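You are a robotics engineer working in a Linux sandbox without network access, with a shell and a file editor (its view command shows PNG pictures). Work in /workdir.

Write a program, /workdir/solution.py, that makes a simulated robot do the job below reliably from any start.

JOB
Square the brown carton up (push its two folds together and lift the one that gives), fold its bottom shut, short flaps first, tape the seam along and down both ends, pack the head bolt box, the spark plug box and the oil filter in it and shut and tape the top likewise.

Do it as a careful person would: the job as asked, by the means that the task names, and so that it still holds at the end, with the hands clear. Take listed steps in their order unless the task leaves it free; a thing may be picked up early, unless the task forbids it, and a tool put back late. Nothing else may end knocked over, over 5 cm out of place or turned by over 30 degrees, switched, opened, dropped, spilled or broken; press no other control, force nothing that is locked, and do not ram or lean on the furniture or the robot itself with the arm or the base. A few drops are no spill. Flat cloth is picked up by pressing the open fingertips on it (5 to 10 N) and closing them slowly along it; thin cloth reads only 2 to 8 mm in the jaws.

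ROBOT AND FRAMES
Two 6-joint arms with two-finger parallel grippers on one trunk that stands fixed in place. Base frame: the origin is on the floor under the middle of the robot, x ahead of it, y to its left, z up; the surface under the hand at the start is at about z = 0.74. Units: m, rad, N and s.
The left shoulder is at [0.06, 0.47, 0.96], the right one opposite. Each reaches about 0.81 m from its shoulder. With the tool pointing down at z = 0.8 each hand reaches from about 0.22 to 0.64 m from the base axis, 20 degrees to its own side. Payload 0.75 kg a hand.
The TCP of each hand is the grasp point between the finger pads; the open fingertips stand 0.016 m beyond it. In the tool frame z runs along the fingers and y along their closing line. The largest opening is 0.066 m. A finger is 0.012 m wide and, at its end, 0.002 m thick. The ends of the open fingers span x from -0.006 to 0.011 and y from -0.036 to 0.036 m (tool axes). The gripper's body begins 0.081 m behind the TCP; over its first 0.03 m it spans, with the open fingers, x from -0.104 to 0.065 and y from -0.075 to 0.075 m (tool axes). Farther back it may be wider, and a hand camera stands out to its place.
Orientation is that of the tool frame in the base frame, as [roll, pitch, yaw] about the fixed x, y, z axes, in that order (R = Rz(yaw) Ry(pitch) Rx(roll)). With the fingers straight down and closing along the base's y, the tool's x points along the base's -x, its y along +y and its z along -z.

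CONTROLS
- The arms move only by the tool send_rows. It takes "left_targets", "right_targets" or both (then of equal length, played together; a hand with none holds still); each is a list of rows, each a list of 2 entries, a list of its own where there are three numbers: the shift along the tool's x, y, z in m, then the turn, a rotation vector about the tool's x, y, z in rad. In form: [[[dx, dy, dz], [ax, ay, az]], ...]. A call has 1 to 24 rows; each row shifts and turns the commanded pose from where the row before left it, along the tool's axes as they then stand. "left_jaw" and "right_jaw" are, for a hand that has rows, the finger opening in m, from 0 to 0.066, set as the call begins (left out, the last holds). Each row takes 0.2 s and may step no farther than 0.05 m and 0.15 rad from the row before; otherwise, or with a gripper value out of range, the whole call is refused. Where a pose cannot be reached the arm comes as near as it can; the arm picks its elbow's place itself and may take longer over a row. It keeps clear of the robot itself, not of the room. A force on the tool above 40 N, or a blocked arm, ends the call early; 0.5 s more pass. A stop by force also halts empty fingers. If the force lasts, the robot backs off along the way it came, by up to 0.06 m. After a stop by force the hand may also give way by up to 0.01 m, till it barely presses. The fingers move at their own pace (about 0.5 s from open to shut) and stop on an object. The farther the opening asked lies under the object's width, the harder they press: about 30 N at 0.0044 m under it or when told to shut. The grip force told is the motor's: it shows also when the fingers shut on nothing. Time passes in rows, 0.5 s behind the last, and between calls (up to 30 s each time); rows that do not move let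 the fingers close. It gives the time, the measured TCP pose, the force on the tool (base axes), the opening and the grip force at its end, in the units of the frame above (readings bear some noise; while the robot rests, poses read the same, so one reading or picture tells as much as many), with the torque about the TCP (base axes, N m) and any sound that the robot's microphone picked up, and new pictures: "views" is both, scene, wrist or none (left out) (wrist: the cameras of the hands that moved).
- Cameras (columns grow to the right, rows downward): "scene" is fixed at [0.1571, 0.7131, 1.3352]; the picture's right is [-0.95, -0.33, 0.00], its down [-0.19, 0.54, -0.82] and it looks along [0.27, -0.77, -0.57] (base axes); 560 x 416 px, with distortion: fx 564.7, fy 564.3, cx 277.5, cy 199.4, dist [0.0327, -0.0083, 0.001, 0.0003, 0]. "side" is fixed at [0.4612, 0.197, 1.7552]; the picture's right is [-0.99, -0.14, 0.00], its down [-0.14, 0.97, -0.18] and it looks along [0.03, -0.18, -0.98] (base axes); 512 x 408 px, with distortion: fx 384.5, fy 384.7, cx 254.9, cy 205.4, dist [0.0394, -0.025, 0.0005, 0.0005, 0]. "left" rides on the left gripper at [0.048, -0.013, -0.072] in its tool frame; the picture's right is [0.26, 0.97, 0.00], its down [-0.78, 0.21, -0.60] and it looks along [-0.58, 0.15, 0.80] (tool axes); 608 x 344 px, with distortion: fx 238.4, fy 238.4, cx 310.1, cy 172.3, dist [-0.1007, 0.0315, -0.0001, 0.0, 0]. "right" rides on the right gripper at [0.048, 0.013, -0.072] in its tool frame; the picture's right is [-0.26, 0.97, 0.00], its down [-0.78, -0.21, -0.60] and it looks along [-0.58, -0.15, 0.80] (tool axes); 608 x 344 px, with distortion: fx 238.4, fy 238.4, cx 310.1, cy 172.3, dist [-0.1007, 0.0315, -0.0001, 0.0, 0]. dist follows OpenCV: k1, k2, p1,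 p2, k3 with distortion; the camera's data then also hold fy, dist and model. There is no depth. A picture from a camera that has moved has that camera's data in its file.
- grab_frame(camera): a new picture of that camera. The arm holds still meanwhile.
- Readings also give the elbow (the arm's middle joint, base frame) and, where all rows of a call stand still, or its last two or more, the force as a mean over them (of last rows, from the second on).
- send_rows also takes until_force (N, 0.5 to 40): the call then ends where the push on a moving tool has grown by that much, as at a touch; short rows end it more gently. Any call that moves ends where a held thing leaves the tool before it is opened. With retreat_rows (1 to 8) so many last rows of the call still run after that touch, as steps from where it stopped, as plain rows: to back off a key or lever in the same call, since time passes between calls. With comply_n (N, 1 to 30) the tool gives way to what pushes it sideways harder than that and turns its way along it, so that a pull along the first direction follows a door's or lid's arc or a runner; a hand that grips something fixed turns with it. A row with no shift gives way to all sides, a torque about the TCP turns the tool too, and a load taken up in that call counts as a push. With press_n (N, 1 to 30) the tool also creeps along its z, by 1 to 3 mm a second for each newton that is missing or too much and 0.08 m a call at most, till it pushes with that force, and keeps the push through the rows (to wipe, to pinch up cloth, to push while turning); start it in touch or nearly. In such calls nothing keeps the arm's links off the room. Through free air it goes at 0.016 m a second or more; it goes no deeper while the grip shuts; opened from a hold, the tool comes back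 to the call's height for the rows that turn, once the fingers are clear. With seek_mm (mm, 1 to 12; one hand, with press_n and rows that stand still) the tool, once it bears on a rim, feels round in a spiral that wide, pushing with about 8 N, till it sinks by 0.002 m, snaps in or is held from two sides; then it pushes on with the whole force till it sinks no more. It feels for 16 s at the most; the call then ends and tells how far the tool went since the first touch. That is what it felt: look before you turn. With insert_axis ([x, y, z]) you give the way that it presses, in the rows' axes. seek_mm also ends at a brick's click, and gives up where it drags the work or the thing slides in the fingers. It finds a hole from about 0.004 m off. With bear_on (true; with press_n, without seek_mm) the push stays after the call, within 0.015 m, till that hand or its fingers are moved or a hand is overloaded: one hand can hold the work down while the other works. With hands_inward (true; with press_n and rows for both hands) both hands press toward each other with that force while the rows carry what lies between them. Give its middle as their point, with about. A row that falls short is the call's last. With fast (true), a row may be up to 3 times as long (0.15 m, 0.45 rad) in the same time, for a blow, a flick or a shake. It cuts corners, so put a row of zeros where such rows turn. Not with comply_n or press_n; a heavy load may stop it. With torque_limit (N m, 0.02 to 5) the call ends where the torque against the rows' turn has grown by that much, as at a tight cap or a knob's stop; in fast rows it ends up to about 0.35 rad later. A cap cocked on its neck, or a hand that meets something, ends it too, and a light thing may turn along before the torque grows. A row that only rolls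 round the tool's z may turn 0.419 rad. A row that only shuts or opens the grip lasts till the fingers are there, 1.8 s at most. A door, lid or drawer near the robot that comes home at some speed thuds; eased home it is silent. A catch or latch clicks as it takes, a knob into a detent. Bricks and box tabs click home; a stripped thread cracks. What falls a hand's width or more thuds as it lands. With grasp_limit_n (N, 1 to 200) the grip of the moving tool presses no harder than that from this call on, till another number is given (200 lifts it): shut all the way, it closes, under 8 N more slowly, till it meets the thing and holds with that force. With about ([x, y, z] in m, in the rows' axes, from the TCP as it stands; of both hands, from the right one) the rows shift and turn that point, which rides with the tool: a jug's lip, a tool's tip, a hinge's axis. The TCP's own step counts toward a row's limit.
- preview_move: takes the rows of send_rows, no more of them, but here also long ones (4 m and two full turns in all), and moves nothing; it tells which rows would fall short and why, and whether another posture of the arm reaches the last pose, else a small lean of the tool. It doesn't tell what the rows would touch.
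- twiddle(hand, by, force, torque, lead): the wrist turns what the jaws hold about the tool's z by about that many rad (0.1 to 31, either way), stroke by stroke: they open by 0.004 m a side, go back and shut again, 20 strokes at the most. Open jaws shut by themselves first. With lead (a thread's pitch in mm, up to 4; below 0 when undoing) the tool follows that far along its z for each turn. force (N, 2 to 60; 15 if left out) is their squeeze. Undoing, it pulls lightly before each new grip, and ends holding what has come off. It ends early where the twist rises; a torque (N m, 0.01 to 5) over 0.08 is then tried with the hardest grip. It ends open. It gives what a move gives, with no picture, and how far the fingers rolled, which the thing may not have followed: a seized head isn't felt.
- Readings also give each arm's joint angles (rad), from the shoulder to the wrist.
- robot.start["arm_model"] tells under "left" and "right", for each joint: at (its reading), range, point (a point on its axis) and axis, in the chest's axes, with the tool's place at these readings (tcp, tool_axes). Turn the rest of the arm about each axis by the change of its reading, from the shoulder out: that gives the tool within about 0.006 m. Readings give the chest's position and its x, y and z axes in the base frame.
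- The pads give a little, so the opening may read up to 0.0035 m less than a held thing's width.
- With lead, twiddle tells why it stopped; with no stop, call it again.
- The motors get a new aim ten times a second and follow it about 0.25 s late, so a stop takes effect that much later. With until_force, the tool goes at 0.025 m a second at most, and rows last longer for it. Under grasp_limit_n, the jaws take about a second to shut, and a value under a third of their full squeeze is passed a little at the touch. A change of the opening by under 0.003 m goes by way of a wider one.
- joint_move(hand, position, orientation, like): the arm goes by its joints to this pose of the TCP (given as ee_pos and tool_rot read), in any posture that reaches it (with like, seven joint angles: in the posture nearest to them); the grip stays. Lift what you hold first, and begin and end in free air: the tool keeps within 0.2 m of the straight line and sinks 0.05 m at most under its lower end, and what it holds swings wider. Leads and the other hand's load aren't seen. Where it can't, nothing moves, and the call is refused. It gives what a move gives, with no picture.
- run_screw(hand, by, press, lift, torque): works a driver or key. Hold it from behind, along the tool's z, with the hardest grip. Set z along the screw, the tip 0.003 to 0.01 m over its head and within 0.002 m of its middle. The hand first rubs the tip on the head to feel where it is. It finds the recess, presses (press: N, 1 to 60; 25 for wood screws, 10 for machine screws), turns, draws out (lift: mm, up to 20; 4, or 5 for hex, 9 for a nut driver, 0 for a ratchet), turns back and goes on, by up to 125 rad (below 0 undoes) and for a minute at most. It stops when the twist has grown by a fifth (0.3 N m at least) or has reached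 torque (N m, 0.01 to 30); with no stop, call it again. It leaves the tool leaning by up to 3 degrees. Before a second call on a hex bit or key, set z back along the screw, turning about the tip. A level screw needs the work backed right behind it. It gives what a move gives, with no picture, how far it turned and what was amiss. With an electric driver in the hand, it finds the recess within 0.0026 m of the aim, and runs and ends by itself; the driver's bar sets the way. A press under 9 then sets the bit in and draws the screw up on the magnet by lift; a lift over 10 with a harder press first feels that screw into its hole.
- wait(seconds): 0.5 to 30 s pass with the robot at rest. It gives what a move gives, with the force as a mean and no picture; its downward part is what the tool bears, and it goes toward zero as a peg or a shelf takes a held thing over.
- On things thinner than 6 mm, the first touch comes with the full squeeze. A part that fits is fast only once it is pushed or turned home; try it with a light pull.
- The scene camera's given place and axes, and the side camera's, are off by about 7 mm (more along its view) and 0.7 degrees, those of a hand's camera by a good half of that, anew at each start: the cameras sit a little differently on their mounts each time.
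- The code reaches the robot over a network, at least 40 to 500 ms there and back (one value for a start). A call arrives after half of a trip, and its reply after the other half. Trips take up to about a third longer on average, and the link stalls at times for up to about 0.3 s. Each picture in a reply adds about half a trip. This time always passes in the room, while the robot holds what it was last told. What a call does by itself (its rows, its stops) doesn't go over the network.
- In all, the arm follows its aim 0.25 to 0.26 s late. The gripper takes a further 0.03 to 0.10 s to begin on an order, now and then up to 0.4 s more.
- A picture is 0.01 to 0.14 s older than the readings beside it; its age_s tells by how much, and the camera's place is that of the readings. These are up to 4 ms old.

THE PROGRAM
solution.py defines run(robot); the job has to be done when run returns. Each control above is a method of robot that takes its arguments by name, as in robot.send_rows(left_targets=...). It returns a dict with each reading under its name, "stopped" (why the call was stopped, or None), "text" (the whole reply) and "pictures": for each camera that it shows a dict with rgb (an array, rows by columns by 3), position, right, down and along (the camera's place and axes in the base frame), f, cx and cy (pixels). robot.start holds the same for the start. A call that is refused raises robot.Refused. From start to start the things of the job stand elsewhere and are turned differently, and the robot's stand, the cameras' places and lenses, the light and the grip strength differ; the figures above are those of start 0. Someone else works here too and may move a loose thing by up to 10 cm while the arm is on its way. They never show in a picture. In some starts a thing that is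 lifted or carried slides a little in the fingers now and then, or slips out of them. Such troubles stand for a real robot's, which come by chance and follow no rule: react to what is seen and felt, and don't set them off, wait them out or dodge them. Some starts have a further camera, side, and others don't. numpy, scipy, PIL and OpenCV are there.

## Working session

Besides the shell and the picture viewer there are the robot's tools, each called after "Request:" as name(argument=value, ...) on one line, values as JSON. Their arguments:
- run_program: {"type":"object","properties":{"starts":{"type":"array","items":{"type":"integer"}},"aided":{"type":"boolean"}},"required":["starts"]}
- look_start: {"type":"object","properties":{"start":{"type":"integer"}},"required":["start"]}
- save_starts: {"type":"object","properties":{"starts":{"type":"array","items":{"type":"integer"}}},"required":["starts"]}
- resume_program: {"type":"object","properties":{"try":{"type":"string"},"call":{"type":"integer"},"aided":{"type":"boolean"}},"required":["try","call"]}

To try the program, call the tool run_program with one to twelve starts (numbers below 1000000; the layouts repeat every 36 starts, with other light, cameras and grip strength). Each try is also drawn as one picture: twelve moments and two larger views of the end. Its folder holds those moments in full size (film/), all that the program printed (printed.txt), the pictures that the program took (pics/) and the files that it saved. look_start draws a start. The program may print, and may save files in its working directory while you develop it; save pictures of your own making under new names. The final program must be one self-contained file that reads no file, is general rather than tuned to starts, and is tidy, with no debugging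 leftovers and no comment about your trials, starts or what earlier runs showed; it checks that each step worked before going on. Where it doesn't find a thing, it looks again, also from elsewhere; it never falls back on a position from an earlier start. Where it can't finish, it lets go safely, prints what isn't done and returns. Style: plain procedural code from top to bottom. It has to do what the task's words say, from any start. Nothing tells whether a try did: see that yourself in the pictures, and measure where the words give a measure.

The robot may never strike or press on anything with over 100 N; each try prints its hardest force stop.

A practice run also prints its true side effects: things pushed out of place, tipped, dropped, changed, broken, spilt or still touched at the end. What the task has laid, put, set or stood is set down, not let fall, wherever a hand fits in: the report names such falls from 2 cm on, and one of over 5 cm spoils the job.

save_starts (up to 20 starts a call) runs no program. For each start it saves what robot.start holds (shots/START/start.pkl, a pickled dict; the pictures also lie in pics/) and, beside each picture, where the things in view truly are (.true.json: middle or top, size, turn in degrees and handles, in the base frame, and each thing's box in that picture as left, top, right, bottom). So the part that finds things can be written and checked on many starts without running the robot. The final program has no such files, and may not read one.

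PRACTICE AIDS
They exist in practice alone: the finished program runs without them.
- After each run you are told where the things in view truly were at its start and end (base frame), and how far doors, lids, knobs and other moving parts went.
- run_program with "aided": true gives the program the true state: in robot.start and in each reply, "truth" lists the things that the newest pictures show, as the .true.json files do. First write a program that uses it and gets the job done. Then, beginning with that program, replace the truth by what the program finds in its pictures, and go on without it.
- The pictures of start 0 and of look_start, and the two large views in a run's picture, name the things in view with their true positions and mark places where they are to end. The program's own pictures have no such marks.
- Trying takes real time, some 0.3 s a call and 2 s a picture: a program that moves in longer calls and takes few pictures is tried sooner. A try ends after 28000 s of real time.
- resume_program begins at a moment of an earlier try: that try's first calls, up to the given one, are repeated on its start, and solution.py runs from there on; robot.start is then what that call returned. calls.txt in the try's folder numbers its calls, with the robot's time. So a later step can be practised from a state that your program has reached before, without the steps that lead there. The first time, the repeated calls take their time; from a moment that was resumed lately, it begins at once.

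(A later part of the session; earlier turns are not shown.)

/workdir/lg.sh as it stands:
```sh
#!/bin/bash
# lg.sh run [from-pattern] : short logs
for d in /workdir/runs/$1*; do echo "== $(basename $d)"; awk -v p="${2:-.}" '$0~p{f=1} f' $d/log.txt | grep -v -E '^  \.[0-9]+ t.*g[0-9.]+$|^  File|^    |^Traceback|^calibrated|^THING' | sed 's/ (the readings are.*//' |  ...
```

```bash
cd /workdir; cat v/g0.txt v/g1.txt; W=190 ./lg.sh 076_start3 | tail -50
```

```text
 0 | 0.8/0.7 | 0.6/1.0 | @0.39,-0.17,-42 m0.8 n11 0.7/0.7 1.0/1.0 1.0/1.0 1.0 1.0 low0.8,-12,0.00 | @0.35,-0.07,-74 m0.5 n58 0.5/0.6 | 1.0/1.0 @0.39,-0.19,-98 m0.7 n28 0.9/0.7 | h >0.32,0.02,0 0.5 0.5 s >0.30,0.04,0 -0.0 0.2 o >0.30,0.04,120 1.0 0.3 | @0.41,-0.17,-42 m0.4 n74 0.5/0.3 1.0/1.0 0.9/1.0 1.0 0.8 low1.0,-15,0.00   sim 1112 cpu 20
 2 | drag>0.38,-0.06,-102 1.0/1.0 0.7/0.8 | 0.9/1.0 | @0.39,-0.17,-42 m0.8 n11 0.7/0.7 1.0/1.0 1.0/1.0 0.5 1.0 low0.3,12,0.00 | @0.35,-0.07,-74 m0.5 n58 0.5/0.6 | 1.0/1.0 @0.39,-0.19,-98 m0.7 n28 0.9/1.0 | h >0.31,0.02,30 0.6 0.5 s >0.31,0.04,0 -0.0 0.2 o >0.29,0.04,120 1.0 0.4 | @0.41,-0.17,-42 m0.4 n74 0.5/0.3 1.0/1.0 0.9/1.0 1.0 0.8 low0.3,12,0.00   sim 1130 cpu 23
 4 | drag>0.39,-0.08,-86 1.0/0.6 0.8/1.0 | 1.0/1.0 | @0.39,-0.17,-42 m0.8 n11 0.7/0.7 1.0/1.0 1.0/1.0 0.7 1.0 low0.7,-15,0.00 | @0.37,-0.05,-74 m0.5 n59 0.5/0.6 | 1.0/1.0 @0.39,-0.23,-82 m0.7 n28 1.0/0.7 | h >0.38,-0.00,0 >0.38,-0.00,0 >0.38,-0.00,0 >0.38,-0.00,0 FAIL the head bolt box cannot be brought within reach   sim 603 cpu 20
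 6 | drag>0.38,-0.10,-94 1.0/0.5 0.6/0.7 | 0.9/1.0 | @0.39,-0.17,-42 m0.8 n11 0.7/0.7 1.0/1.0 1.0/1.0 1.0 1.0 low1.0,-12,0.00 | @0.33,-0.09,-82 m0.4 n70 0.4/0.6 | 1.0/0.9 @0.39,-0.19,-98 m0.7 n28 1.0/1.0 | h >0.31,0.02,0 0.5 0.5 s >0.27,0.01,60 -0.0 0.2 o >0.27,0.04,0 1.0 0.4 | @0.41,-0.17,-42 m0.4 n74 0.5/0.3 1.0/1.0 0.9/1.0 1.0 0.8 low1.0,-12,0.00   sim 1105 cpu 27
 8 | 0.7/1.0 | 0.7/1.0 | @0.39,-0.17,-42 m0.8 n11 0.7/0.7 1.0/1.0 1.0/1.0 0.7 1.0 low0.6,12,0.04 | @0.33,-0.09,-82 m0.4 n70 0.4/0.6 | 1.0/0.9 @0.43,-0.21,-82 m0.7 n28 0.9/0.8 | h >0.32,0.00,0 0.6 0.5 s >0.32,0.00,30 -0.0 0.2 o >0.32,0.00,0 1.0 0.4 | @0.41,-0.17,-42 m0.4 n74 0.5/0.3 1.0/1.0 0.9/1.0 0.9 0.8 low0.8,15,0.04   sim 1102 cpu 19
10 | drag>0.34,-0.08,-86 1.0/1.0 0.6/1.0 | 1.0/1.0 | @0.39,-0.17,-42 m0.8 n11 0.7/0.7 1.0/1.0 1.0/1.0 1.0 1.0 low0.9,0,0.04 | @0.35,-0.07,-74 m0.5 n58 0.5/0.6 | 1.0/1.0 @0.43,-0.21,-82 m0.7 n28 1.0/1.0 | h >0.33,0.00,30 0.7 0.5 s >0.31,0.00,30 -0.1 0.2 o >0.31,0.00,30 1.0 0.4 | @0.41,-0.17,-42 m0.4 n74 0.5/0.3 1.0/1.0 0.9/1.0 1.0 0.8 low1.0,0,0.04   sim 1122 cpu 24
12 | drag>0.35,-0.16,-86 0.6/1.0 0.6/1.0 | 0.7/1.0 | @0.39,-0.17,-42 m0.8 n11 0.7/0.7 1.0/1.0 1.0/1.0 1.0 1.0 low1.0,0,0.04 | @0.35,-0.15,-74 m0.4 n163 0.4/0.6 | @0.33,-0.15,-74 m0.5 n248 0.9/1.0 0.6/1.0 @0.39,-0.23,-82 m0.7 n28 0.9/1.0 | h >0.32,-0.03,0 0.5 0.5 s >0.30,0.01,120 -0.0 0.2 o >0.30,-0.00,60 1.0 0.4 | @0.41,-0.17,-42 m0.4 n74 0.5/0.3 1.0/1.0 0.9/1.0 1.0 0.8 low1.0,0,0.00   sim 1176 cpu 34
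14 | drag>0.38,-0.08,-86 0.8/0.9 0.8/0.9 | 1.0/1.0 | @0.39,-0.17,-42 m0.8 n11 0.7/0.7 1.0/1.0 1.0/1.0 1.0 1.0 low0.8,-15,0.00 | @0.35,-0.07,-74 m0.5 n58 0.5/0.6 | 1.0/1.0 @0.39,-0.21,-90 m0.7 n28 1.0/0.8 | h >0.33,0.02,0 0.7 0.5 s >0.33,0.02,0 -0.0 0.2 o >0.33,0.02,0 1.0 0.4 | @0.41,-0.17,-42 m0.4 n74 0.5/0.3 1.0/1.0 0.9/1.0 1.0 0.8 low0.8,-15,0.00   sim 1108 cpu 21
16 | drag>0.38,-0.08,-86 1.0/1.0 0.8/1.0 | 1.0/1.0 | @0.39,-0.17,-42 m0.8 n11 0.7/0.7 1.0/1.0 1.0/1.0 1.0 1.0 low0.3,0,0.04 | @0.37,-0.05,-74 m0.5 n59 0.5/0.6 | 1.0/1.0 @0.39,-0.21,-90 m0.7 n28 1.0/0.8 | h >0.35,0.00,90 0.7 0.5 s >0.35,0.00,0 -0.0 0.2 o >0.35,0.00,0 1.0 0.4 | @0.41,-0.17,-42 m0.4 n74 0.5/0.3 1.0/1.0 0.9/1.0 1.0 0.8 low0.4,0,0.04   sim 1122 cpu 16
18 | drag>0.39,-0.08,-86 1.0/1.0 0.8/1.0 | 1.0/1.0 | @0.39,-0.17,-42 m0.8 n11 0.7/0.7 1.0/1.0 1.0/1.0 1.0 1.0 low0.9,-15,0.00 | @0.35,-0.07,-74 m0.5 n58 0.5/0.6 | 1.0/1.0 @0.41,-0.19,-98 m0.7 n28 0.7/1.0 | h >0.32,0.02,30 0.7 0.5 s >0.30,0.02,30 -0.0 0.2 o >0.30,0.02,120 1.0 0.4 | @0.41,-0.17,-42 m0.4 n74 0.5/0.3 1.0/1.0 0.9/1.0 1.0 0.8 low0.9,-15,0.00   sim 1121 cpu 17
20 | drag>0.38,-0.08,-86 1.0/1.0 0.8/1.0 | 1.0/1.0 | @0.39,-0.17,-42 m0.8 n11 0.7/0.7 1.0/1.0 1.0/1.0 1.0 1.0 low0.7,0,0.04 | @0.35,-0.07,-74 m0.5 n58 0.5/0.6 | 1.0/1.0 @0.41,-0.19,-98 m0.7 n28 0.7/1.0 | h >0.31,0.02,30 0.6 0.5 s >0.29,0.04,0 0.0 0.2 o >0.29,0.02,120 1.0 0.4 | @0.41,-0.17,-42 m0.4 n74 0.5/0.3 1.0/1.0 0.9/1.0 1.0 0.8 low0.7,0,0.04   sim 1130 cpu 18
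22 | drag>0.38,-0.06,-86 1.0/1.0 0.8/1.0 | 1.0/1.0 | @0.39,-0.17,-42 m0.8 n11 0.7/0.7 1.0/1.0 1.0/1.0 1.0 1.0 low1.0,-9,0.04 | @0.35,-0.07,-74 m0.5 n58 0.5/0.6 | 1.0/1.0 @0.41,-0.19,-98 m0.7 n28 0.7/1.0 | h >0.31,0.02,30 0.6 0.5 s >0.31,0.04,30 0.0 0.2 o >0.29,0.02,120 1.0 0.4 | @0.41,-0.17,-42 m0.4 n74 0.5/0.3 1.0/1.0 0.9/1.0 1.0 0.8 low1.0,-9,0.04   sim 1131 cpu 21
24 | drag>0.38,-0.06,-94 1.0/1.0 0.8/1.0 | 1.0/1.0 | @0.39,-0.17,-42 m0.8 n11 0.7/0.7 1.0/1.0 1.0/1.0 0.7 1.0 low0.6,-15,0.00 | @0.35,-0.07,-74 m0.5 n58 0.5/0.6 | 1.0/1.0 @0.37,-0.21,-90 m0.7 n28 1.0/0.9 | h >0.35,0.00,0 0.7 0.5 s >0.33,0.02,0 0.0 0.2 o >0.33,0.02,90 1.0 0.4 | @0.41,-0.17,-42 m0.4 n74 0.5/0.3 1.0/1.0 0.9/1.0 1.0 0.8 low0.6,-15,0.00   sim 1134 cpu 17
26 | drag>0.39,-0.08,-86 1.0/1.0 0.8/0.7 | 1.0/1.0 | @0.39,-0.17,-42 m0.8 n11 0.7/0.7 1.0/1.0 1.0/1.0 1.0 1.0 low0.6,12,0.00 | @0.37,-0.09,-58 m-0.0 n1583 -0.0/0.6 | 1.0/1.0 @0.41,-0.21,-90 m0.6 n48 0.4/0.5 | h >0.32,0.02,0 0.7 0.5 s >0.32,0.02,0 -0.0 0.2 o >0.32,0.02,0 1.0 0.4 | @0.39,-0.19,-50 m0.1 n1583 0.4/0.5 @0.37,-0.19,-50 m0.3 n88 0.5/0.5 1.0/1.0 0.9/1.0 1.0 0.7 low0.6,12,0.00   sim 1161 cpu 82
28 | drag>0.38,-0.16,-86 0.9/0.7 0.8/0.9 | 1.0/1.0 | @0.39,-0.17,-42 m0.8 n11 0.7/0.7 1.0/1.0 1.0/1.0 0.5 1.0 low0.9,15,0.17 | @0.35,-0.07,-74 m0.5 n58 0.5/0.6 | 1.0/1.0 @0.43,-0.21,-82 m0.7 n28 1.0/1.0 | h >0.33,0.02,30 0.5 0.5 s >0.33,0.02,150 -0.1 0.2 o >0.31,0.00,90 1.0 0.4 | @0.41,-0.17,-42 m0.4 n74 0.5/0.3 1.0/1.0 0.9/1.0 1.0 0.8 low0.5,12,0.08   sim 1133 cpu 21
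30 | drag>0.38,-0.08,-86 1.0/1.0 0.8/1.0 | 1.0/1.0 | @0.39,-0.17,-42 m0.8 n11 0.7/0.7 1.0/1.0 1.0/1.0 1.0 1.0 low0.2,0,0.08 | @0.35,-0.07,-74 m0.5 n58 0.5/0.6 | 1.0/1.0 @0.39,-0.23,-82 m0.7 n28 1.0/1.0 | h >0.35,-0.00,0 0.3 0.5 s >0.33,-0.00,0 0.0 0.2 o >0.33,-0.00,120 1.0 0.4 | @0.41,-0.17,-42 m0.4 n74 0.5/0.3 1.0/1.0 0.9/1.0 0.9 0.8 low0.2,0,0.08   sim 1143 cpu 19
32 | drag>0.34,-0.08,-86 0.2/1.0 0.7/0.8 | 1.0/1.0 | @0.39,-0.17,-42 m0.8 n11 0.7/0.7 1.0/1.0 1.0/1.0 1.0 1.0 low1.0,-12,0.00 | @0.35,-0.07,-74 m0.5 n58 0.5/0.6 | 1.0/1.0 @0.39,-0.19,-98 m0.7 n28 0.9/1.0 | h >0.31,0.02,0 0.5 0.5 s >0.31,0.04,0 -0.0 0.2 o >0.29,0.04,120 1.0 0.4 | @0.41,-0.17,-42 m0.4 n74 0.5/0.3 1.0/1.0 0.9/1.0 1.0 0.8 low1.0,-12,0.00   sim 1125 cpu 27
34 | drag>0.37,-0.10,-86 1.0/1.0 0.8/1.0 | 1.0/1.0 | @0.39,-0.15,-42 m0.8 n17 0.7/0.7 1.0/0.9 1.0/1.0 1.0 1.0 low0.6,6,0.00 | @0.39,-0.05,-82 m0.5 n58 0.5/0.6 | 0.7/1.0 @0.37,-0.21,-90 m0.7 n28 1.0/0.9 | h >0.32,0.02,0 0.6 0.5 s >0.32,0.02,0 -0.0 0.2 o >0.32,0.02,0 1.0 0.4 | @0.39,-0.19,-50 m0.1 n1583 0.4/0.8 @0.39,-0.17,-42 m0.6 n50 0.4/0.6 1.0/1.0 1.0/1.0 1.0 0.7 low1.0,15,0.00   sim 1173 cpu 25
 1 | drag>0.39,-0.06,-94 1.0/0.7 0.8/1.0 | 0.9/1.0 | @0.39,-0.17,-42 m0.8 n11 0.7/0.7 1.0/1.0 1.0/1.0 1.0 1.0 low0.8,-15,0.00 | @0.35,-0.07,-74 m0.5 n58 0.5/0.6 | 1.0/1.0 @0.39,-0.19,-98 m0.7 n28 0.9/0.8 | h >0.32,0.02,0 0.6 0.5 s >0.30,0.04,0 -0.0 0.2 o >0.30,0.04,120 1.0 0.4 | @0.41,-0.17,-42 m0.4 n74 0.5/0.3 1.0/1.0 0.9/1.0 1.0 0.8 low0.8,-15,0.00   sim 1135 cpu 17
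 3 | 0.7/1.0 | 0.8/1.0 | @0.39,-0.17,-42 m0.8 n11 0.7/0.7 1.0/1.0 1.0/1.0 0.4 1.0 low0.5,-15,0.04 | @0.35,-0.07,-74 m0.5 n58 0.5/0.6 | 1.0/1.0 @0.43,-0.21,-82 m0.7 n28 1.0/0.8 | h >0.33,0.00,30 0.1 0.5 s >0.33,0.00,0 -0.0 0.2 o >0.33,0.00,0 1.0 0.4 | @0.41,-0.17,-42 m0.4 n74 0.5/0.3 1.0/1.0 0.9/1.0 1.0 0.8 low0.4,12,0.04   sim 1096 cpu 16
 5 | drag>0.44,-0.10,-86 0.7/1.0 0.8/1.0 | 0.8/1.0 | @0.39,-0.17,-42 m0.8 n11 0.7/0.7 1.0/1.0 1.0/1.0 0.6 1.0 low0.7,-15,0.04 | @0.39,-0.03,-82 m0.5 n61 0.5/0.6 | 0.9/1.0 @0.43,-0.23,-82 m0.7 n28 0.9/1.0 | h >0.39,-0.02,90 0.0 0.5 s >0.39,-0.02,0 -0.1 0.2 o >0.39,-0.02,0 0.5 0.4 | @0.41,-0.17,-42 m0.4 n74 0.5/0.3 1.0/1.0 0.9/1.0 1.0 0.8 low0.7,-15,0.04   sim 1093 cpu 11
 7 | drag>0.39,-0.08,-94 1.0/0.9 0.8/1.0 | 0.8/1.0 | @0.39,-0.17,-42 m0.8 n11 0.7/0.7 1.0/1.0 1.0/1.0 0.9 1.0 low0.8,-15,0.00 | @0.35,-0.07,-74 m0.5 n58 0.5/0.6 | 1.0/1.0 @0.39,-0.21,-90 m0.7 n28 1.0/0.8 | h >0.36,0.00,0 0.7 0.5 s >0.34,0.02,0 -0.0 0.2 o >0.34,0.02,90 1.0 0.3 | @0.41,-0.17,-42 m0.4 n74 0.5/0.3 1.0/1.0 0.9/1.0 1.0 0.8 low0.8,-15,0.00   sim 1122 cpu 14
 9 | drag>0.42,-0.08,-86 0.9/0.8 0.8/1.0 | 0.8/1.0 | @0.39,-0.17,-42 m0.8 n11 0.7/0.7 1.0/1.0 1.0/1.0 0.6 1.0 low0.7,12,0.17 | @0.37,-0.05,-74 m0.5 n59 0.5/0.6 | 1.0/1.0 @0.39,-0.23,-82 m0.7 n28 1.0/1.0 | h >0.37,-0.00,90 -0.1 0.5 s >0.37,-0.00,90 -0.1 0.2 o >0.37,-0.00,90 1.0 0.4 | @0.41,-0.17,-42 m0.4 n74 0.5/0.3 1.0/1.0 0.9/1.0 1.0 0.8 low0.6,12,0.12   sim 1127 cpu 13
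11 | drag>0.40,-0.12,-78 1.0/1.0 0.7/1.0 | 0.9/0.7 | @0.39,-0.17,-42 m0.8 n11 0.7/0.7 1.0/1.0 1.0/1.0 1.0 1.0 low0.9,0,0.08 | @0.37,-0.13,-74 m0.4 n81 0.4/0.6 | @0.35,-0.11,-74 m0.8 n52 1.0/1.0 1.0/1.0 @0.43,-0.21,-82 m0.7 n28 0.8/1.0 | h >0.35,-0.01,0 0.6 0.5 s >0.33,0.00,0 -0.0 0.2 o >0.33,0.02,60 1.0 0.4 | @0.41,-0.17,-42 m0.4 n74 0.5/0.3 1.0/1.0 0.9/1.0 1.0 0.8 low1.0,0,0.08   sim 1154 cpu 17
13 | drag>0.37,-0.08,-86 1.0/1.0 0.8/0.8 | 1.0/1.0 | @0.39,-0.17,-42 m0.8 n11 0.7/0.7 1.0/1.0 1.0/1.0 0.6 1.0 low0.3,9,0.00 | @0.35,-0.07,-74 m0.5 n58 0.5/0.6 | 1.0/1.0 @0.41,-0.19,-98 m0.7 n28 0.7/1.0 | h >0.32,0.02,30 0.7 0.5 s >0.30,0.04,0 -0.0 0.2 o >0.30,0.02,120 0.9 0.4 | @0.41,-0.17,-42 m0.4 n74 0.5/0.3 1.0/1.0 0.9/1.0 1.0 0.8 low0.6,15,0.00   sim 1147 cpu 15
15 | drag>0.36,-0.12,-86 0.7/1.0 0.8/1.0 | 0.9/1.0 | @0.39,-0.17,-42 m0.8 n11 0.7/0.7 1.0/1.0 1.0/1.0 1.0 1.0 low1.0,9,0.12 | @0.33,-0.09,-82 m0.4 n70 0.4/0.6 | 1.0/0.9 @0.43,-0.21,-82 m0.7 n28 1.0/0.6 | h >0.33,0.00,0 0.7 0.5 s >0.31,0.00,0 -0.0 0.2 o >0.31,0.00,120 1.0 0.4 | @0.41,-0.17,-42 m0.4 n74 0.5/0.3 1.0/1.0 0.9/1.0 1.0 0.8 low0.8,9,0.04   sim 1147 cpu 16
17 | drag>0.40,-0.14,-86 0.9/1.0 0.8/1.0 | 0.8/1.0 | @0.39,-0.17,-42 m0.8 n11 0.7/0.7 1.0/1.0 1.0/1.0 1.0 1.0 low0.5,0,0.00 | @0.35,-0.07,-74 m0.5 n58 0.5/0.6 | 1.0/1.0 @0.39,-0.23,-82 m0.7 n28 1.0/0.8 | h >0.33,0.02,90 0.6 0.4 s >0.33,-0.00,0 -0.0 0.2 o >0.33,-0.00,120 1.0 0.4 | @0.41,-0.17,-42 m0.4 n74 0.5/0.3 1.0/1.0 0.9/1.0 1.0 0.8 low0.7,6,0.00   sim 1138 cpu 14
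19 | drag>0.38,-0.06,-94 1.0/1.0 0.8/1.0 | 1.0/0.9 | @0.39,-0.17,-42 m0.8 n11 0.7/0.7 1.0/1.0 1.0/1.0 1.0 1.0 low0.2,0,0.00 | @0.35,-0.07,-74 m0.5 n58 0.5/0.6 | 1.0/1.0 @0.39,-0.19,-98 m0.7 n28 0.9/0.8 | h >0.33,0.02,0 0.4 0.4 s >0.31,0.04,0 -0.0 0.2 o >0.29,0.04,120 1.0 0.4 | @0.41,-0.17,-42 m0.4 n74 0.5/0.3 1.0/1.0 0.9/1.0 1.0 0.8 low0.3,0,0.00   sim 1154 cpu 13
21 | drag>0.36,-0.18,-86 0.2/1.0 drag>0.34,-0.16,-86 1.0/1.0 0.6/1.0 | 0.7/1.0 | @0.39,-0.17,-42 m0.8 n11 0.7/0.7 1.0/1.0 1.0/1.0 0.9 1.0 low1.0,6,0.08 | @0.33,-0.15,-74 m0.3 n248 0.3/0.6 | 0.6/1.0 @0.41,-0.25,-82 m0.6 n42 0.5/0.5 | h >0.35,-0.05,0 0.2 0.4 s >0.33,-0.05,120 -0.1 ARMS4 ARMS4 0.2 o >0.33,-0.04,60 0.6 0.4 | @0.41,-0.17,-42 m0.4 n74 0.5/0.3 1.0/1.0 0.9/1.0 1.0 0.8 low0.7,3,0.00   sim 1182 cpu 33
23 | drag>0.36,-0.18,-86 0.6/1.0 0.6/0.8 | 0.7/1.0 | @0.39,-0.19,-42 m0.6 n51 0.7/0.6 1.0/1.0 0.8/1.0 0.7 0.6 low0.6,15,0.00 | @0.35,-0.15,-58 m-0.0 n1583 0.0/0.6 | 1.0/1.0 @0.39,-0.25,-58 m0.3 n615 0.1/0.9 | h >0.31,-0.02,90 0.7 0.5 s >0.31,-0.01,90 -0.0 0.2 o >0.31,0.00,0 1.0 0.4 | @0.41,-0.19,-42 m0.3 n91 0.4/0.3 @0.39,-0.19,-42 m0.4 n68 0.4/0.3 1.0/1.0 0.8/1.0 1.0 0.9 low0.6,15,0.00   sim 1147 cpu 118
25 | drag>0.41,-0.12,-86 0.7/1.0 0.8/1.0 | 0.9/1.0 | @0.39,-0.17,-42 m0.8 n11 0.7/0.7 1.0/1.0 1.0/1.0 1.0 1.0 low1.0,0,0.00 | @0.35,-0.07,-74 m0.5 n58 0.5/0.6 | 1.0/1.0 @0.43,-0.21,-82 m0.7 n28 1.0/1.0 | h >0.32,0.00,0 0.5 0.5 s >0.32,0.00,30 -0.0 0.2 o >0.32,0.00,0 1.0 0.4 | @0.41,-0.17,-42 m0.4 n74 0.5/0.3 1.0/1.0 0.9/1.0 1.0 0.8 low1.0,0,0.00   sim 1136 cpu 12
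27 | drag>0.40,-0.08,-94 1.0/1.0 0.8/1.0 | 0.7/1.0 | @0.39,-0.17,-42 m0.8 n11 0.7/0.7 1.0/1.0 1.0/1.0 0.7 1.0 low0.3,6,0.00 | @0.35,-0.07,-74 m0.5 n58 0.5/0.6 | 1.0/1.0 @0.41,-0.19,-90 m0.7 n28 1.0/0.6 | h >0.35,0.01,30 0.6 0.4 s >0.33,0.02,0 -0.0 0.2 o >0.33,0.02,90 1.0 0.4 | @0.41,-0.17,-42 m0.4 n74 0.5/0.3 1.0/1.0 0.9/1.0 1.0 0.8 low0.6,12,0.00   sim 1137 cpu 13
29 | drag>0.35,-0.04,-86 1.0/1.0 0.8/0.8 | 1.0/1.0 | @0.39,-0.17,-42 m0.8 n11 0.7/0.7 1.0/1.0 1.0/1.0 0.6 1.0 low0.6,-15,0.00 | @0.37,-0.05,-74 m0.5 n61 0.5/0.5 | 1.0/1.0 @0.39,-0.17,-98 m0.6 n56 1.0/0.5 | h >0.32,0.03,60 0.6 0.4 s >0.30,0.04,0 -0.0 0.2 o >0.30,0.03,120 0.9 0.4 | @0.41,-0.17,-42 m0.4 n74 0.5/0.3 1.0/1.0 0.9/1.0 1.0 0.8 low0.6,-15,0.00   sim 1122 cpu 18
31 | drag>0.39,-0.08,-102 0.9/0.9 0.6/1.0 | 0.7/1.0 | @0.39,-0.17,-42 m0.8 n11 0.7/0.7 1.0/1.0 1.0/1.0 1.0 1.0 low1.0,-6,0.08 | @0.35,-0.07,-74 m0.5 n58 0.5/0.6 | 1.0/1.0 @0.43,-0.21,-82 m0.7 n28 1.0/1.0 | h >0.34,0.02,0 0.7 0.4 s >0.32,0.00,0 -0.0 0.2 o >0.32,0.00,90 1.0 0.4 | @0.41,-0.17,-42 m0.4 n74 0.5/0.3 1.0/1.0 0.9/1.0 1.0 0.8 low1.0,-6,0.08   sim 1117 cpu 16
33 | drag>0.42,-0.08,-86 0.8/1.0 0.8/1.0 | 0.8/1.0 | @0.39,-0.17,-42 m0.8 n11 0.7/0.7 1.0/1.0 1.0/1.0 0.7 1.0 low0.8,12,0.17 | @0.37,-0.05,-74 m0.5 n59 0.5/0.6 | 1.0/1.0 @0.39,-0.23,-82 m0.7 n28 1.0/1.0 | h >0.39,-0.02,0 0.6 0.5 s >0.37,-0.00,0 -0.0 0.2 o >0.37,-0.00,90 1.0 0.4 | @0.41,-0.17,-42 m0.4 n74 0.5/0.3 1.0/1.0 0.9/1.0 1.0 0.8 low0.7,12,0.12   sim 1140 cpu 12
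35 | drag>0.39,-0.14,-70 1.0/1.0 0.7/1.0 | 0.8/0.7 | @0.39,-0.17,-42 m0.8 n11 0.7/0.7 1.0/1.0 1.0/1.0 0.4 1.0 low0.4,-15,0.00 | @0.33,-0.11,-82 m0.4 n78 0.4/0.6 | 0.8/0.9 @0.43,-0.21,-82 m0.7 n28 0.6/1.0 | h >0.32,0.02,150 0.7 0.5 s >0.32,0.00,150 0.0 0.2 o >0.32,0.00,0 1.0 0.4 | @0.41,-0.17,-42 m0.4 n74 0.5/0.3 1.0/1.0 0.9/1.0 1.0 0.8 low0.4,-15,0.00   sim 1112 cpu 19
tip height 0.005972
tip height 0.009537
tip height 0.01012
tip height 0.008145
## squeezed 24 (0.392 -0.119 0.742) -86 0 bB=0 bT=0 bw=166 fB=0 fT=0 lB=0 lT=0 lw=13 rB=0
## lifted 16 (0.392 -0.118 0.742) -86 0 bB=0 bT=0 bw=149 fB=0 fT=0 lB=0 lT=0 lw=30 rB=0
  .108 t213 l [ 0.39  -0.025  0.755] e[ 9 43 -1] r[6 0 1] F[-2  0  2] g0.0 r [ 0.397 -0.279  0.913] e[3 3 1] r[-1 -1  0] F[ 0 -2  0] g66.0 stopped in row 7 (left hand): the force on the tool
TROUBLE Traceback (most recent call last):
RuntimeError: a move was cut short: stopped in row 7 (left hand): the force on the tool passed its limit at 40 N

CARTON [  0.368  -0.218 -85.635  20.751] doubt [0.8 0.5 0.2 0.6] share 0.1347 fits 6
##  (0.427 -0.114 0.846) -116 69 bB=0 bT=0 bw=110 fB=0 fT=0 lB=0 lT=0 lw=69 rB=0
CARTON [   0.437   -0.071 -113.17    45.214] doubt [0.2 0.2 0.1 0.1] share 0.9558 fits 2
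##  (0.437 -0.068 0.742) -113 0 bB=0 bT=0 bw=135 fB=0 lB=0 lT=0 lw=44 rB=0 rT=0 rw=44
opening [   0.437   -0.071 -113.17    45.214] -0.8987
approach {left:(-0.1721 (15 64 90)) right:(1 (90))}
## square (0.43 -0.087 0.742) -113 0 bB=0 bT=0 bw=92 fB=0 fT=0 lB=0 lT=0 lw=87 rB=0 rT=0 rw=87
## bent (0.438 -0.079 0.742) -113 0 bB=0 bT=0 bw=45 fB=0 fT=0 lB=0 lT=0 lw=135 rB=0 rT=0 rw=135
CARTON [   0.43    -0.094 -113.542   93.034] doubt [0.2 0.4 0.1 0.2] share 0.9179 fits 1
##  (0.43 -0.091 0.742) -113 0 bB=0 bT=0 bw=87 fT=0 lB=0 lT=0 lw=92 rB=0 rT=0 rw=92
MARK s1 138 real 456 s cpu 15
approach {left:(-0.918 ([30.    30.    26.667 23.333 20.    16.667 13.333 10.    10.    10.   ] 0)) right:(1 ([30.    30.    28.667 27.333 26.    24.667 23.333 22.    22.    22.   ] 0))}
TROUBLE Traceback (most recent call last):
RuntimeError: it is out of reach or hemmed in

CARTON [   0.43    -0.094 -113.474   93.061] doubt [0.2 0.3 0.1 0.2] share 0.881 fits 1
##  (0.43 -0.091 0.742) -113 0 bB=0 bT=0 bw=87 fT=0 lB=0 lT=0 lw=92 rB=0 rT=0 rw=92
approach {left:(-0.9129 ([30.    30.    26.667 23.333 20.    16.667 13.333 10.    10.    10.   ] 0)) right:(1 ([30.    30.    28.667 27.333 26.    24.667 23.333 22.    22.    22.   ] 0))}
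TROUBLE Traceback (most recent call last):
RuntimeError: it is out of reach or hemmed in

CARTON [   0.43    -0.093 -113.439   93.017] doubt [0.2 0.3 0.1 0.1] share 0.886 fits 1
##  (0.43 -0.091 0.742) -113 0 bB=0 bT=0 bw=87 fT=0 lB=0 lT=0 lw=92 rB=0 rT=0 rw=92
approach {left:(-0.9027 ([30.    30.    26.667 23.333 20.    16.667 13.333 10.    10.    10.   ] 0)) right:(1 ([30.    30.    28.667 27.333 26.    24.667 23.333 22.    22.    22.   ] 0))}
TROUBLE Traceback (most recent call last):
RuntimeError: it is out of reach or hemmed in

CARTON [   0.43    -0.094 -113.501   93.137] doubt [0.2 0.3 0.1 0.1] share 0.9233 fits 1
##  (0.43 -0.091 0.742) -113 0 bB=0 bT=0 bw=87 fT=0 lB=0 lT=0 lw=92 rB=0 rT=0 rw=92
approach {left:(-0.9145 ([30.    30.    26.667 23.333 20.    16.667 13.333 10.    10.    10.   ] 0)) right:(1 ([30.    30.    28.667 27.333 26.    24.667 23.333 22.    22.    22.   ] 0))}
TROUBLE Traceback (most recent call last):
RuntimeError: it is out of reach or hemmed in

CARTON [   0.43    -0.094 -113.525   93.101] doubt [0.2 0.3 0.1 0.1] share 0.9059 fits 1
##  (0.43 -0.091 0.742) -113 0 bB=0 bT=0 bw=87 fT=0 lB=0 lT=0 lw=92 rB=0 rT=0 rw=92
approach {left:(-0.9163 ([30.    30.    26.667 23.333 20.    16.667 13.333 10.    10.    10.   ] 0)) right:(1 ([30.    30.    28.667 27.333 26.    24.667 23.333 22.    22.    22.   ] 0))}
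TROUBLE Traceback (most recent call last):
RuntimeError: it is out of reach or hemmed in

END 314.1
```

View /workdir/runs/076_start3/film.png

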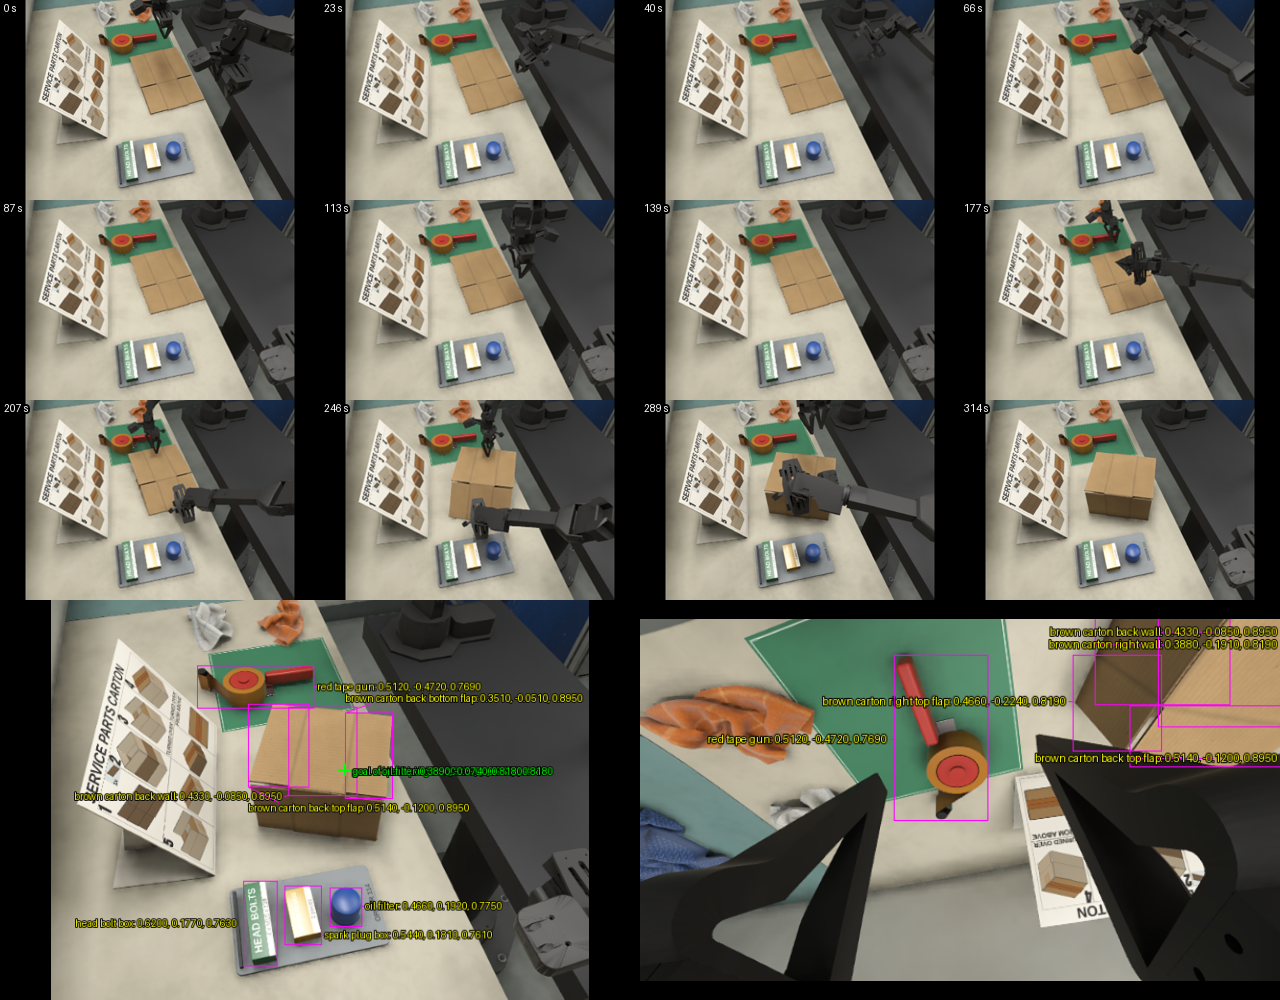

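```bash
cd /workdir && grep -n -A14 -B16 'stopped in row' runs/076_start3/log.txt | cut -c1-200 | grep -v File; echo; W=170 ./lg.sh 076_start2 'MARK s3' | head -60
```

```text
76-  .95 t194 l [0.378 0.006 0.76 ] e[1 1 2] r[0 0 0] F[-7  8  4] g0.0 r [ 0.395 -0.373  0.777] e[-4 -2 -2] r[0 1 0] F[-2  1  4] g66.0
77-  .96 t196 l [ 0.38  -0.007  0.757] e[2 4 1] r[0 0 0] F[-11  18   9] g0.0 r [ 0.402 -0.358  0.778] e[ 4 -4 -1] r[0 0 0] F[-8 -9  6] g66.0
78-tip height 0.009537
79-  .97 t197 l [0.377 0.005 0.768] e[0 0 1] r[0 0 0] F[  9 -12  -5] g0.0 r [ 0.401 -0.371  0.782] e[1 1 1] r[0 0 0] F[ 9  1 -7] g66.0
80-  .98 t198 l [0.377 0.006 0.76 ] e[0 1 2] r[0 0 0] F[-8  8  4] g0.0 r [ 0.398 -0.371  0.777] e[-1  0 -1] r[0 0 0] F[-3  0  3] g66.0
81-  .99 t200 l [ 0.38  -0.007  0.757] e[2 3 1] r[1 0 0] F[-12  20  11] g0.0 r [ 0.404 -0.358  0.779] e[ 6 -5  1] r[ 0 -1 -1] F[-10 -10   7] g66.0
82-tip height 0.01012
83-  .100 t201 l [0.376 0.004 0.766] e[-1 -1 -1] r[0 0 0] F[ 10 -12  -5] g0.0 r [ 0.403 -0.372  0.782] e[4 0 2] r[0 0 0] F[ 9  1 -7] g66.0
84-  .101 t202 l [0.377 0.004 0.758] e[-1 -2  0] r[0 0 0] F[-2  3  3] g0.0 r [ 0.403 -0.373  0.778] e[ 3 -1  1] r[0 0 0] F[2 0 5] g66.0
85-  .102 t204 l [ 0.382 -0.006  0.757] e[4 5 1] r[1 0 0] F[-11  21  11] g0.0 r [ 0.4   -0.357  0.777] e[ 2 -4  0] r[0 0 0] F[-6 -8  5] g66.0
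86-tip height 0.008145
87-  .103 t207 l [ 0.384 -0.004  0.757] e[6 7 1] r[1 0 0] F[-11  22  15] g0.0 r [ 0.404 -0.35   0.805] e[  7 -23  -1] r[-2 -1 -1] F[ -2 -25  -2] g66.0
88-## squeezed 24 (0.392 -0.119 0.742) -86 0 bB=0 bT=0 bw=166 fB=0 fT=0 lB=0 lT=0 lw=13 rB=0
89-  .105 t209 l [ 0.385 -0.003  0.757] e[ 7  8 -1] r[2 0 0] F[ 0 10 -3] g0.0 r [ 0.402 -0.333  0.846] e[  6 -15   4] r[-2 -1 -1] F[ -3 -20   1] g66.0
90-## lifted 16 (0.392 -0.118 0.742) -86 0 bB=0 bT=0 bw=149 fB=0 fT=0 lB=0 lT=0 lw=30 rB=0
91-  .107 t211 l [ 0.385 -0.     0.756] e[ 7  8 -2] r[1 0 0] F[10 -2 -7] g0.0 r [ 0.397 -0.27   0.906] e[ 4 -4  6] r[-1 -1  0] F[-1 -6  1] g66.0
92:  .108 t213 l [ 0.39  -0.025  0.755] e[ 9 43 -1] r[6 0 1] F[-2  0  2] g0.0 r [ 0.397 -0.279  0.913] e[3 3 1] r[-1 -1  0] F[ 0 -2  0] g66.0 stopped in row 7 (left hand): the force on the tool passed
93-TROUBLE Traceback (most recent call last):
95-    step(*arguments)
96-    ~~~~^^^^^^^^^^^^
98-    open_carton(plans, opened)
99-    ~~~~~~~~~~~^^^^^^^^^^^^^^^
101-    press({hand: way[14:16] for hand, way in ways.items()}, 0.006)
102-    ~~~~~^^^^^^^^^^^^^^^^^^^^^^^^^^^^^^^^^^^^^^^^^^^^^^^^^^^^^^^^^
104-    return send(paths, jaws, **options)
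106-    raise RuntimeError('a move was cut short: %s' % (reply['stopped'] or 'out of reach'))
107:RuntimeError: a move was cut short: stopped in row 7 (left hand): the force on the tool passed its limit at 40 N (the readings are from after the stop); the commanded pose is now the measured one
108-
109-  .109 t214 l [ 0.388 -0.01   0.769] e[ -1   7 -10] r[1 0 0] F[ 8 -8 -9] g0.0
110-  .110 t215 l [ 0.39  -0.008  0.804] e[1 0 2] r[0 0 0] F[ 9 -8 -7] g0.0
111-  .111 t218 l [ 0.468 -0.048  0.94 ] e[ 3 -1 -1] r[0 0 1] F[-12  12   1] g65.6
112-  .113 t221 r [ 0.314 -0.263  0.988] e[ 0  0 -2] r[0 0 0] F[ 2  0 -7] g66.0
113-CARTON [  0.368  -0.218 -85.635  20.751] doubt [0.8 0.5 0.2 0.6] share 0.1347 fits 6
114-##  (0.427 -0.114 0.846) -116 69 bB=0 bT=0 bw=110 fB=0 fT=0 lB=0 lT=0 lw=69 rB=0
115-  .116 t228 l [ 0.321 -0.087  0.97 ] e[-4 -2  3] r[-1 -1  0] F[ 10 -12  -2] g65.6
116-  .118 t231 r [ 0.432 -0.35   0.958] e[ 0  2 -2] r[0 0 0] F[-14  -1  -2] g66.0
117-CARTON [   0.437   -0.071 -113.17    45.214] doubt [0.2 0.2 0.1 0.1] share 0.9558 fits 2
118-##  (0.437 -0.068 0.742) -113 0 bB=0 bT=0 bw=135 fB=0 lB=0 lT=0 lw=44 rB=0 rT=0 rw=44
119-opening [   0.437   -0.071 -113.17    45.214] -0.8987
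120-approach {left:(-0.1721 (15 64 90)) right:(1 (90))}
121-  .121 t237 r [ 0.356 -0.263  0.942] e[ 0 -1  3] r[0 0 0] F[10  4  0] g66.0

== 076_start2
MARK s3 328 real 1056 s cpu 23
place [  0.35  -0.07 -74.  ] 0.526 57
approach {left:(0.526 ([ 30.     30.     30.     30.     30.     28.978  25.981  21.213  15.      7.765   0.    -10.353 -20.    -28.284 -34.641 -38.637 -40.    -40.    -4
CHECK [0.594 3.231 1.076] share 0.7928
gripped 0.005126 0.01237
## carried (0.431 -0.054 0.794) -76 90 bB=90 bT=0 bw=92 fB=90 fT=0 lB=92 lT=0 lw=87 rB=92 rT=0 rw=87
  .343 t623 l [0.322 0.05  0.816] e[5 4 9] r[0 0 1] F[ 2 -1 -3] g66.0 r [ 0.389 -0.201  0.81 ] e[  6 -14   5] r[-1 -1  0] F[ 6 -1 -2] g65.8 stopped in row 2 (left hand): 
TROUBLE Traceback (most recent call last):
RuntimeError: a move was cut short: stopped in row 2 (left hand): the force on the tool passed its limit at 40 N

CARTON [  0.346  -0.101 -69.72   93.049  89.407  90.225  88.951  91.964] doubt [ 0.2  0.2  0.2  0.2 10.9  8.9  0.9  1. ] share 0.8491 fits 2
##  (0.421 -0.073 0.792) -69 90 bT=0 bw=92 fB=90 fT=0 lB=91 lT=0 lw=87 rB=91 rT=0 rw=87
place [  0.37  -0.07 -82.  ] 0.674 34
approach {left:(0.674 ([ 30.     30.     30.     30.     30.     28.978  25.981  21.213  15.      7.765   0.     -8.8   -17.    -24.042 -29.445 -32.841 -34.    -34.    -3
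CHECK [ 0.097 -1.544  0.545] share 0.5046
gripped 0.001639 0.005986
## carried (0.302 -0.082 0.872) -81 91 bB=90 bT=1 bw=92 fB=90 fT=0 lB=91 lT=8 lw=87 rB=91 rT=9 rw=87
CARTON [  0.37   -0.068 -81.065  87.672  -1.663  -5.956  -0.404   0.948] doubt [0.3 0.2 0.2 0.3 2.7 0.8 0.5 0.3] share 0.7153 fits 2
##  (0.298 -0.081 0.866) -81 90 bB=90 bT=0 bw=92 fB=90 fT=0 lB=91 lT=2 lw=87 rB=91 rT=1 rw=87
MARK s4 381 real 1259 s cpu 33
place None 0.9492 0
approach {left:(0.8292 (30 52)) right:(1 (30 60))}
CHECK [ 2.104 -0.94  -0.26 ] share 0.5472
  .392 t721 l [ 0.421 -0.056  0.934] e[-55 -14  35] r[-2 -1 16] F[ 1 -3  1] g0.0 r [ 0.323 -0.081  0.936] e[61 12 36] r[ 2 -2 15] F[-7 -6 -2] g0.0 stopped in row 3 (right
TROUBLE Traceback (most recent call last):
RuntimeError: a move was cut short: stopped in row 3 (right hand): the force on the tool passed its limit at 44 N

CARTON [  0.371  -0.069 -81.338  86.074   1.298  -1.282   3.266  -0.377] doubt [0.2 0.2 0.1 0.3 0.6 0.8 0.7 0.4] share 0.8435 fits 2
##  (0.301 -0.08 0.866) -81 90 bB=90 bT=1 bw=92 fB=90 fT=0 lB=91 lw=87 rB=91 rT=1 rw=87
place None 0.9035 0
approach {left:(0.7835 (30 52)) right:(1 (30 60))}
CHECK [0.744 1.95  0.071] share 0.4724
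  .409 t742 l [ 0.424 -0.057  0.934] e[-55 -14  36] r[-2 -2 16] F[  8 -13   6] g0.0 r [ 0.324 -0.083  0.937] e[60 11 37] r[ 3 -1 15] F[-6 -4  0] g0.0 stopped in row 3 (ri
TROUBLE Traceback (most recent call last):
RuntimeError: a move was cut short: stopped in row 3 (right hand): the force on the tool passed its limit at 46 N

CARTON [  0.372  -0.065 -81.573  86.156   1.008  -1.738   3.117  -0.342] doubt [0.2 0.3 0.1 0.3 0.3 0.9 0.6 0.4] share 0.8227 fits 2
##  (0.302 -0.076 0.866) -82 90 bB=90 bT=1 bw=92 fB=90 fT=0 lB=91 lw=87 rB=91 rT=1 rw=87
place None 0.9246 0
approach {left:(0.8046 (30 52)) right:(1 (30 60))}
CHECK [1.022 2.122 0.039] share 0.4759
  .426 t762 l [ 0.426 -0.051  0.934] e[-53 -12  36] r[-2 -1 16] F[ 3 -6  3] g0.0 r [ 0.327 -0.079  0.936] e[62 10 36] r[ 3 -2 15] F[-7 -6 -1] g0.0 stopped in row 3 (right
TROUBLE Traceback (most recent call last):
RuntimeError: a move was cut short: stopped in row 3 (right hand): the force on the tool passed its limit at 42 N

CARTON [  0.376  -0.064 -81.907  87.505   1.675   0.673   0.835   0.473] doubt [0.2 0.6 0.1 0.2 0.5 0.5 0.6 0.3] share 0.809 fits 2
##  (0.304 -0.074 0.866) -82 90 bB=90 bT=1 bw=92 fB=90 fT=0 lB=91 lT=2 lw=87 rB=91 rT=1 rw=87
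place None 0.8755 0
approach {left:(0.7555 (30 52)) right:(1 (30 60))}
CHECK [ 0.664  0.551 -0.04 ] share 0.6143
  .443 t782 l [ 0.428 -0.054  0.934] e[-55 -16  36] r[-2 -1 16] F[  8 -12   5] g0.0 r [ 0.332 -0.078  0.937] e[64  9 37] r[ 2 -2 15] F[-8 -7 -1] g0.0 stopped in row 2 (ri
TROUBLE Traceback (most recent call last):
RuntimeError: a move was cut short: stopped in row 2 (right hand): the force on the tool passed its limit at 45 N

CARTON [  0.424  -0.09  -80.581  87.3    -5.273   0.958   1.254   0.202] doubt [0.3 0.2 0.1 0.2 0.6 0.5 0.4 0.3] share 0.5285 fits 2
##  (0.353 -0.102 0.866) -81 90 bB=90 bT=1 bw=92 fB=90 fT=-1 lB=91 lw=87 rB=91 rT=1 rw=87
CARTON [  0.425  -0.088 -80.708  87.531   2.67   -5.033   0.268   0.54 ] doubt [0.2 0.2 0.1 0.3 0.4 0.5 0.3 0.3] share 0.8116 fits 2
##  (0.353 -0.102 0.866) -81 90 bB=90 bT=1 bw=92 fB=90 fT=-1 lB=91 lw=87 rB=91 rT=1 rw=87
place [  0.37  -0.09 -74.  ] 0.9288 14
```

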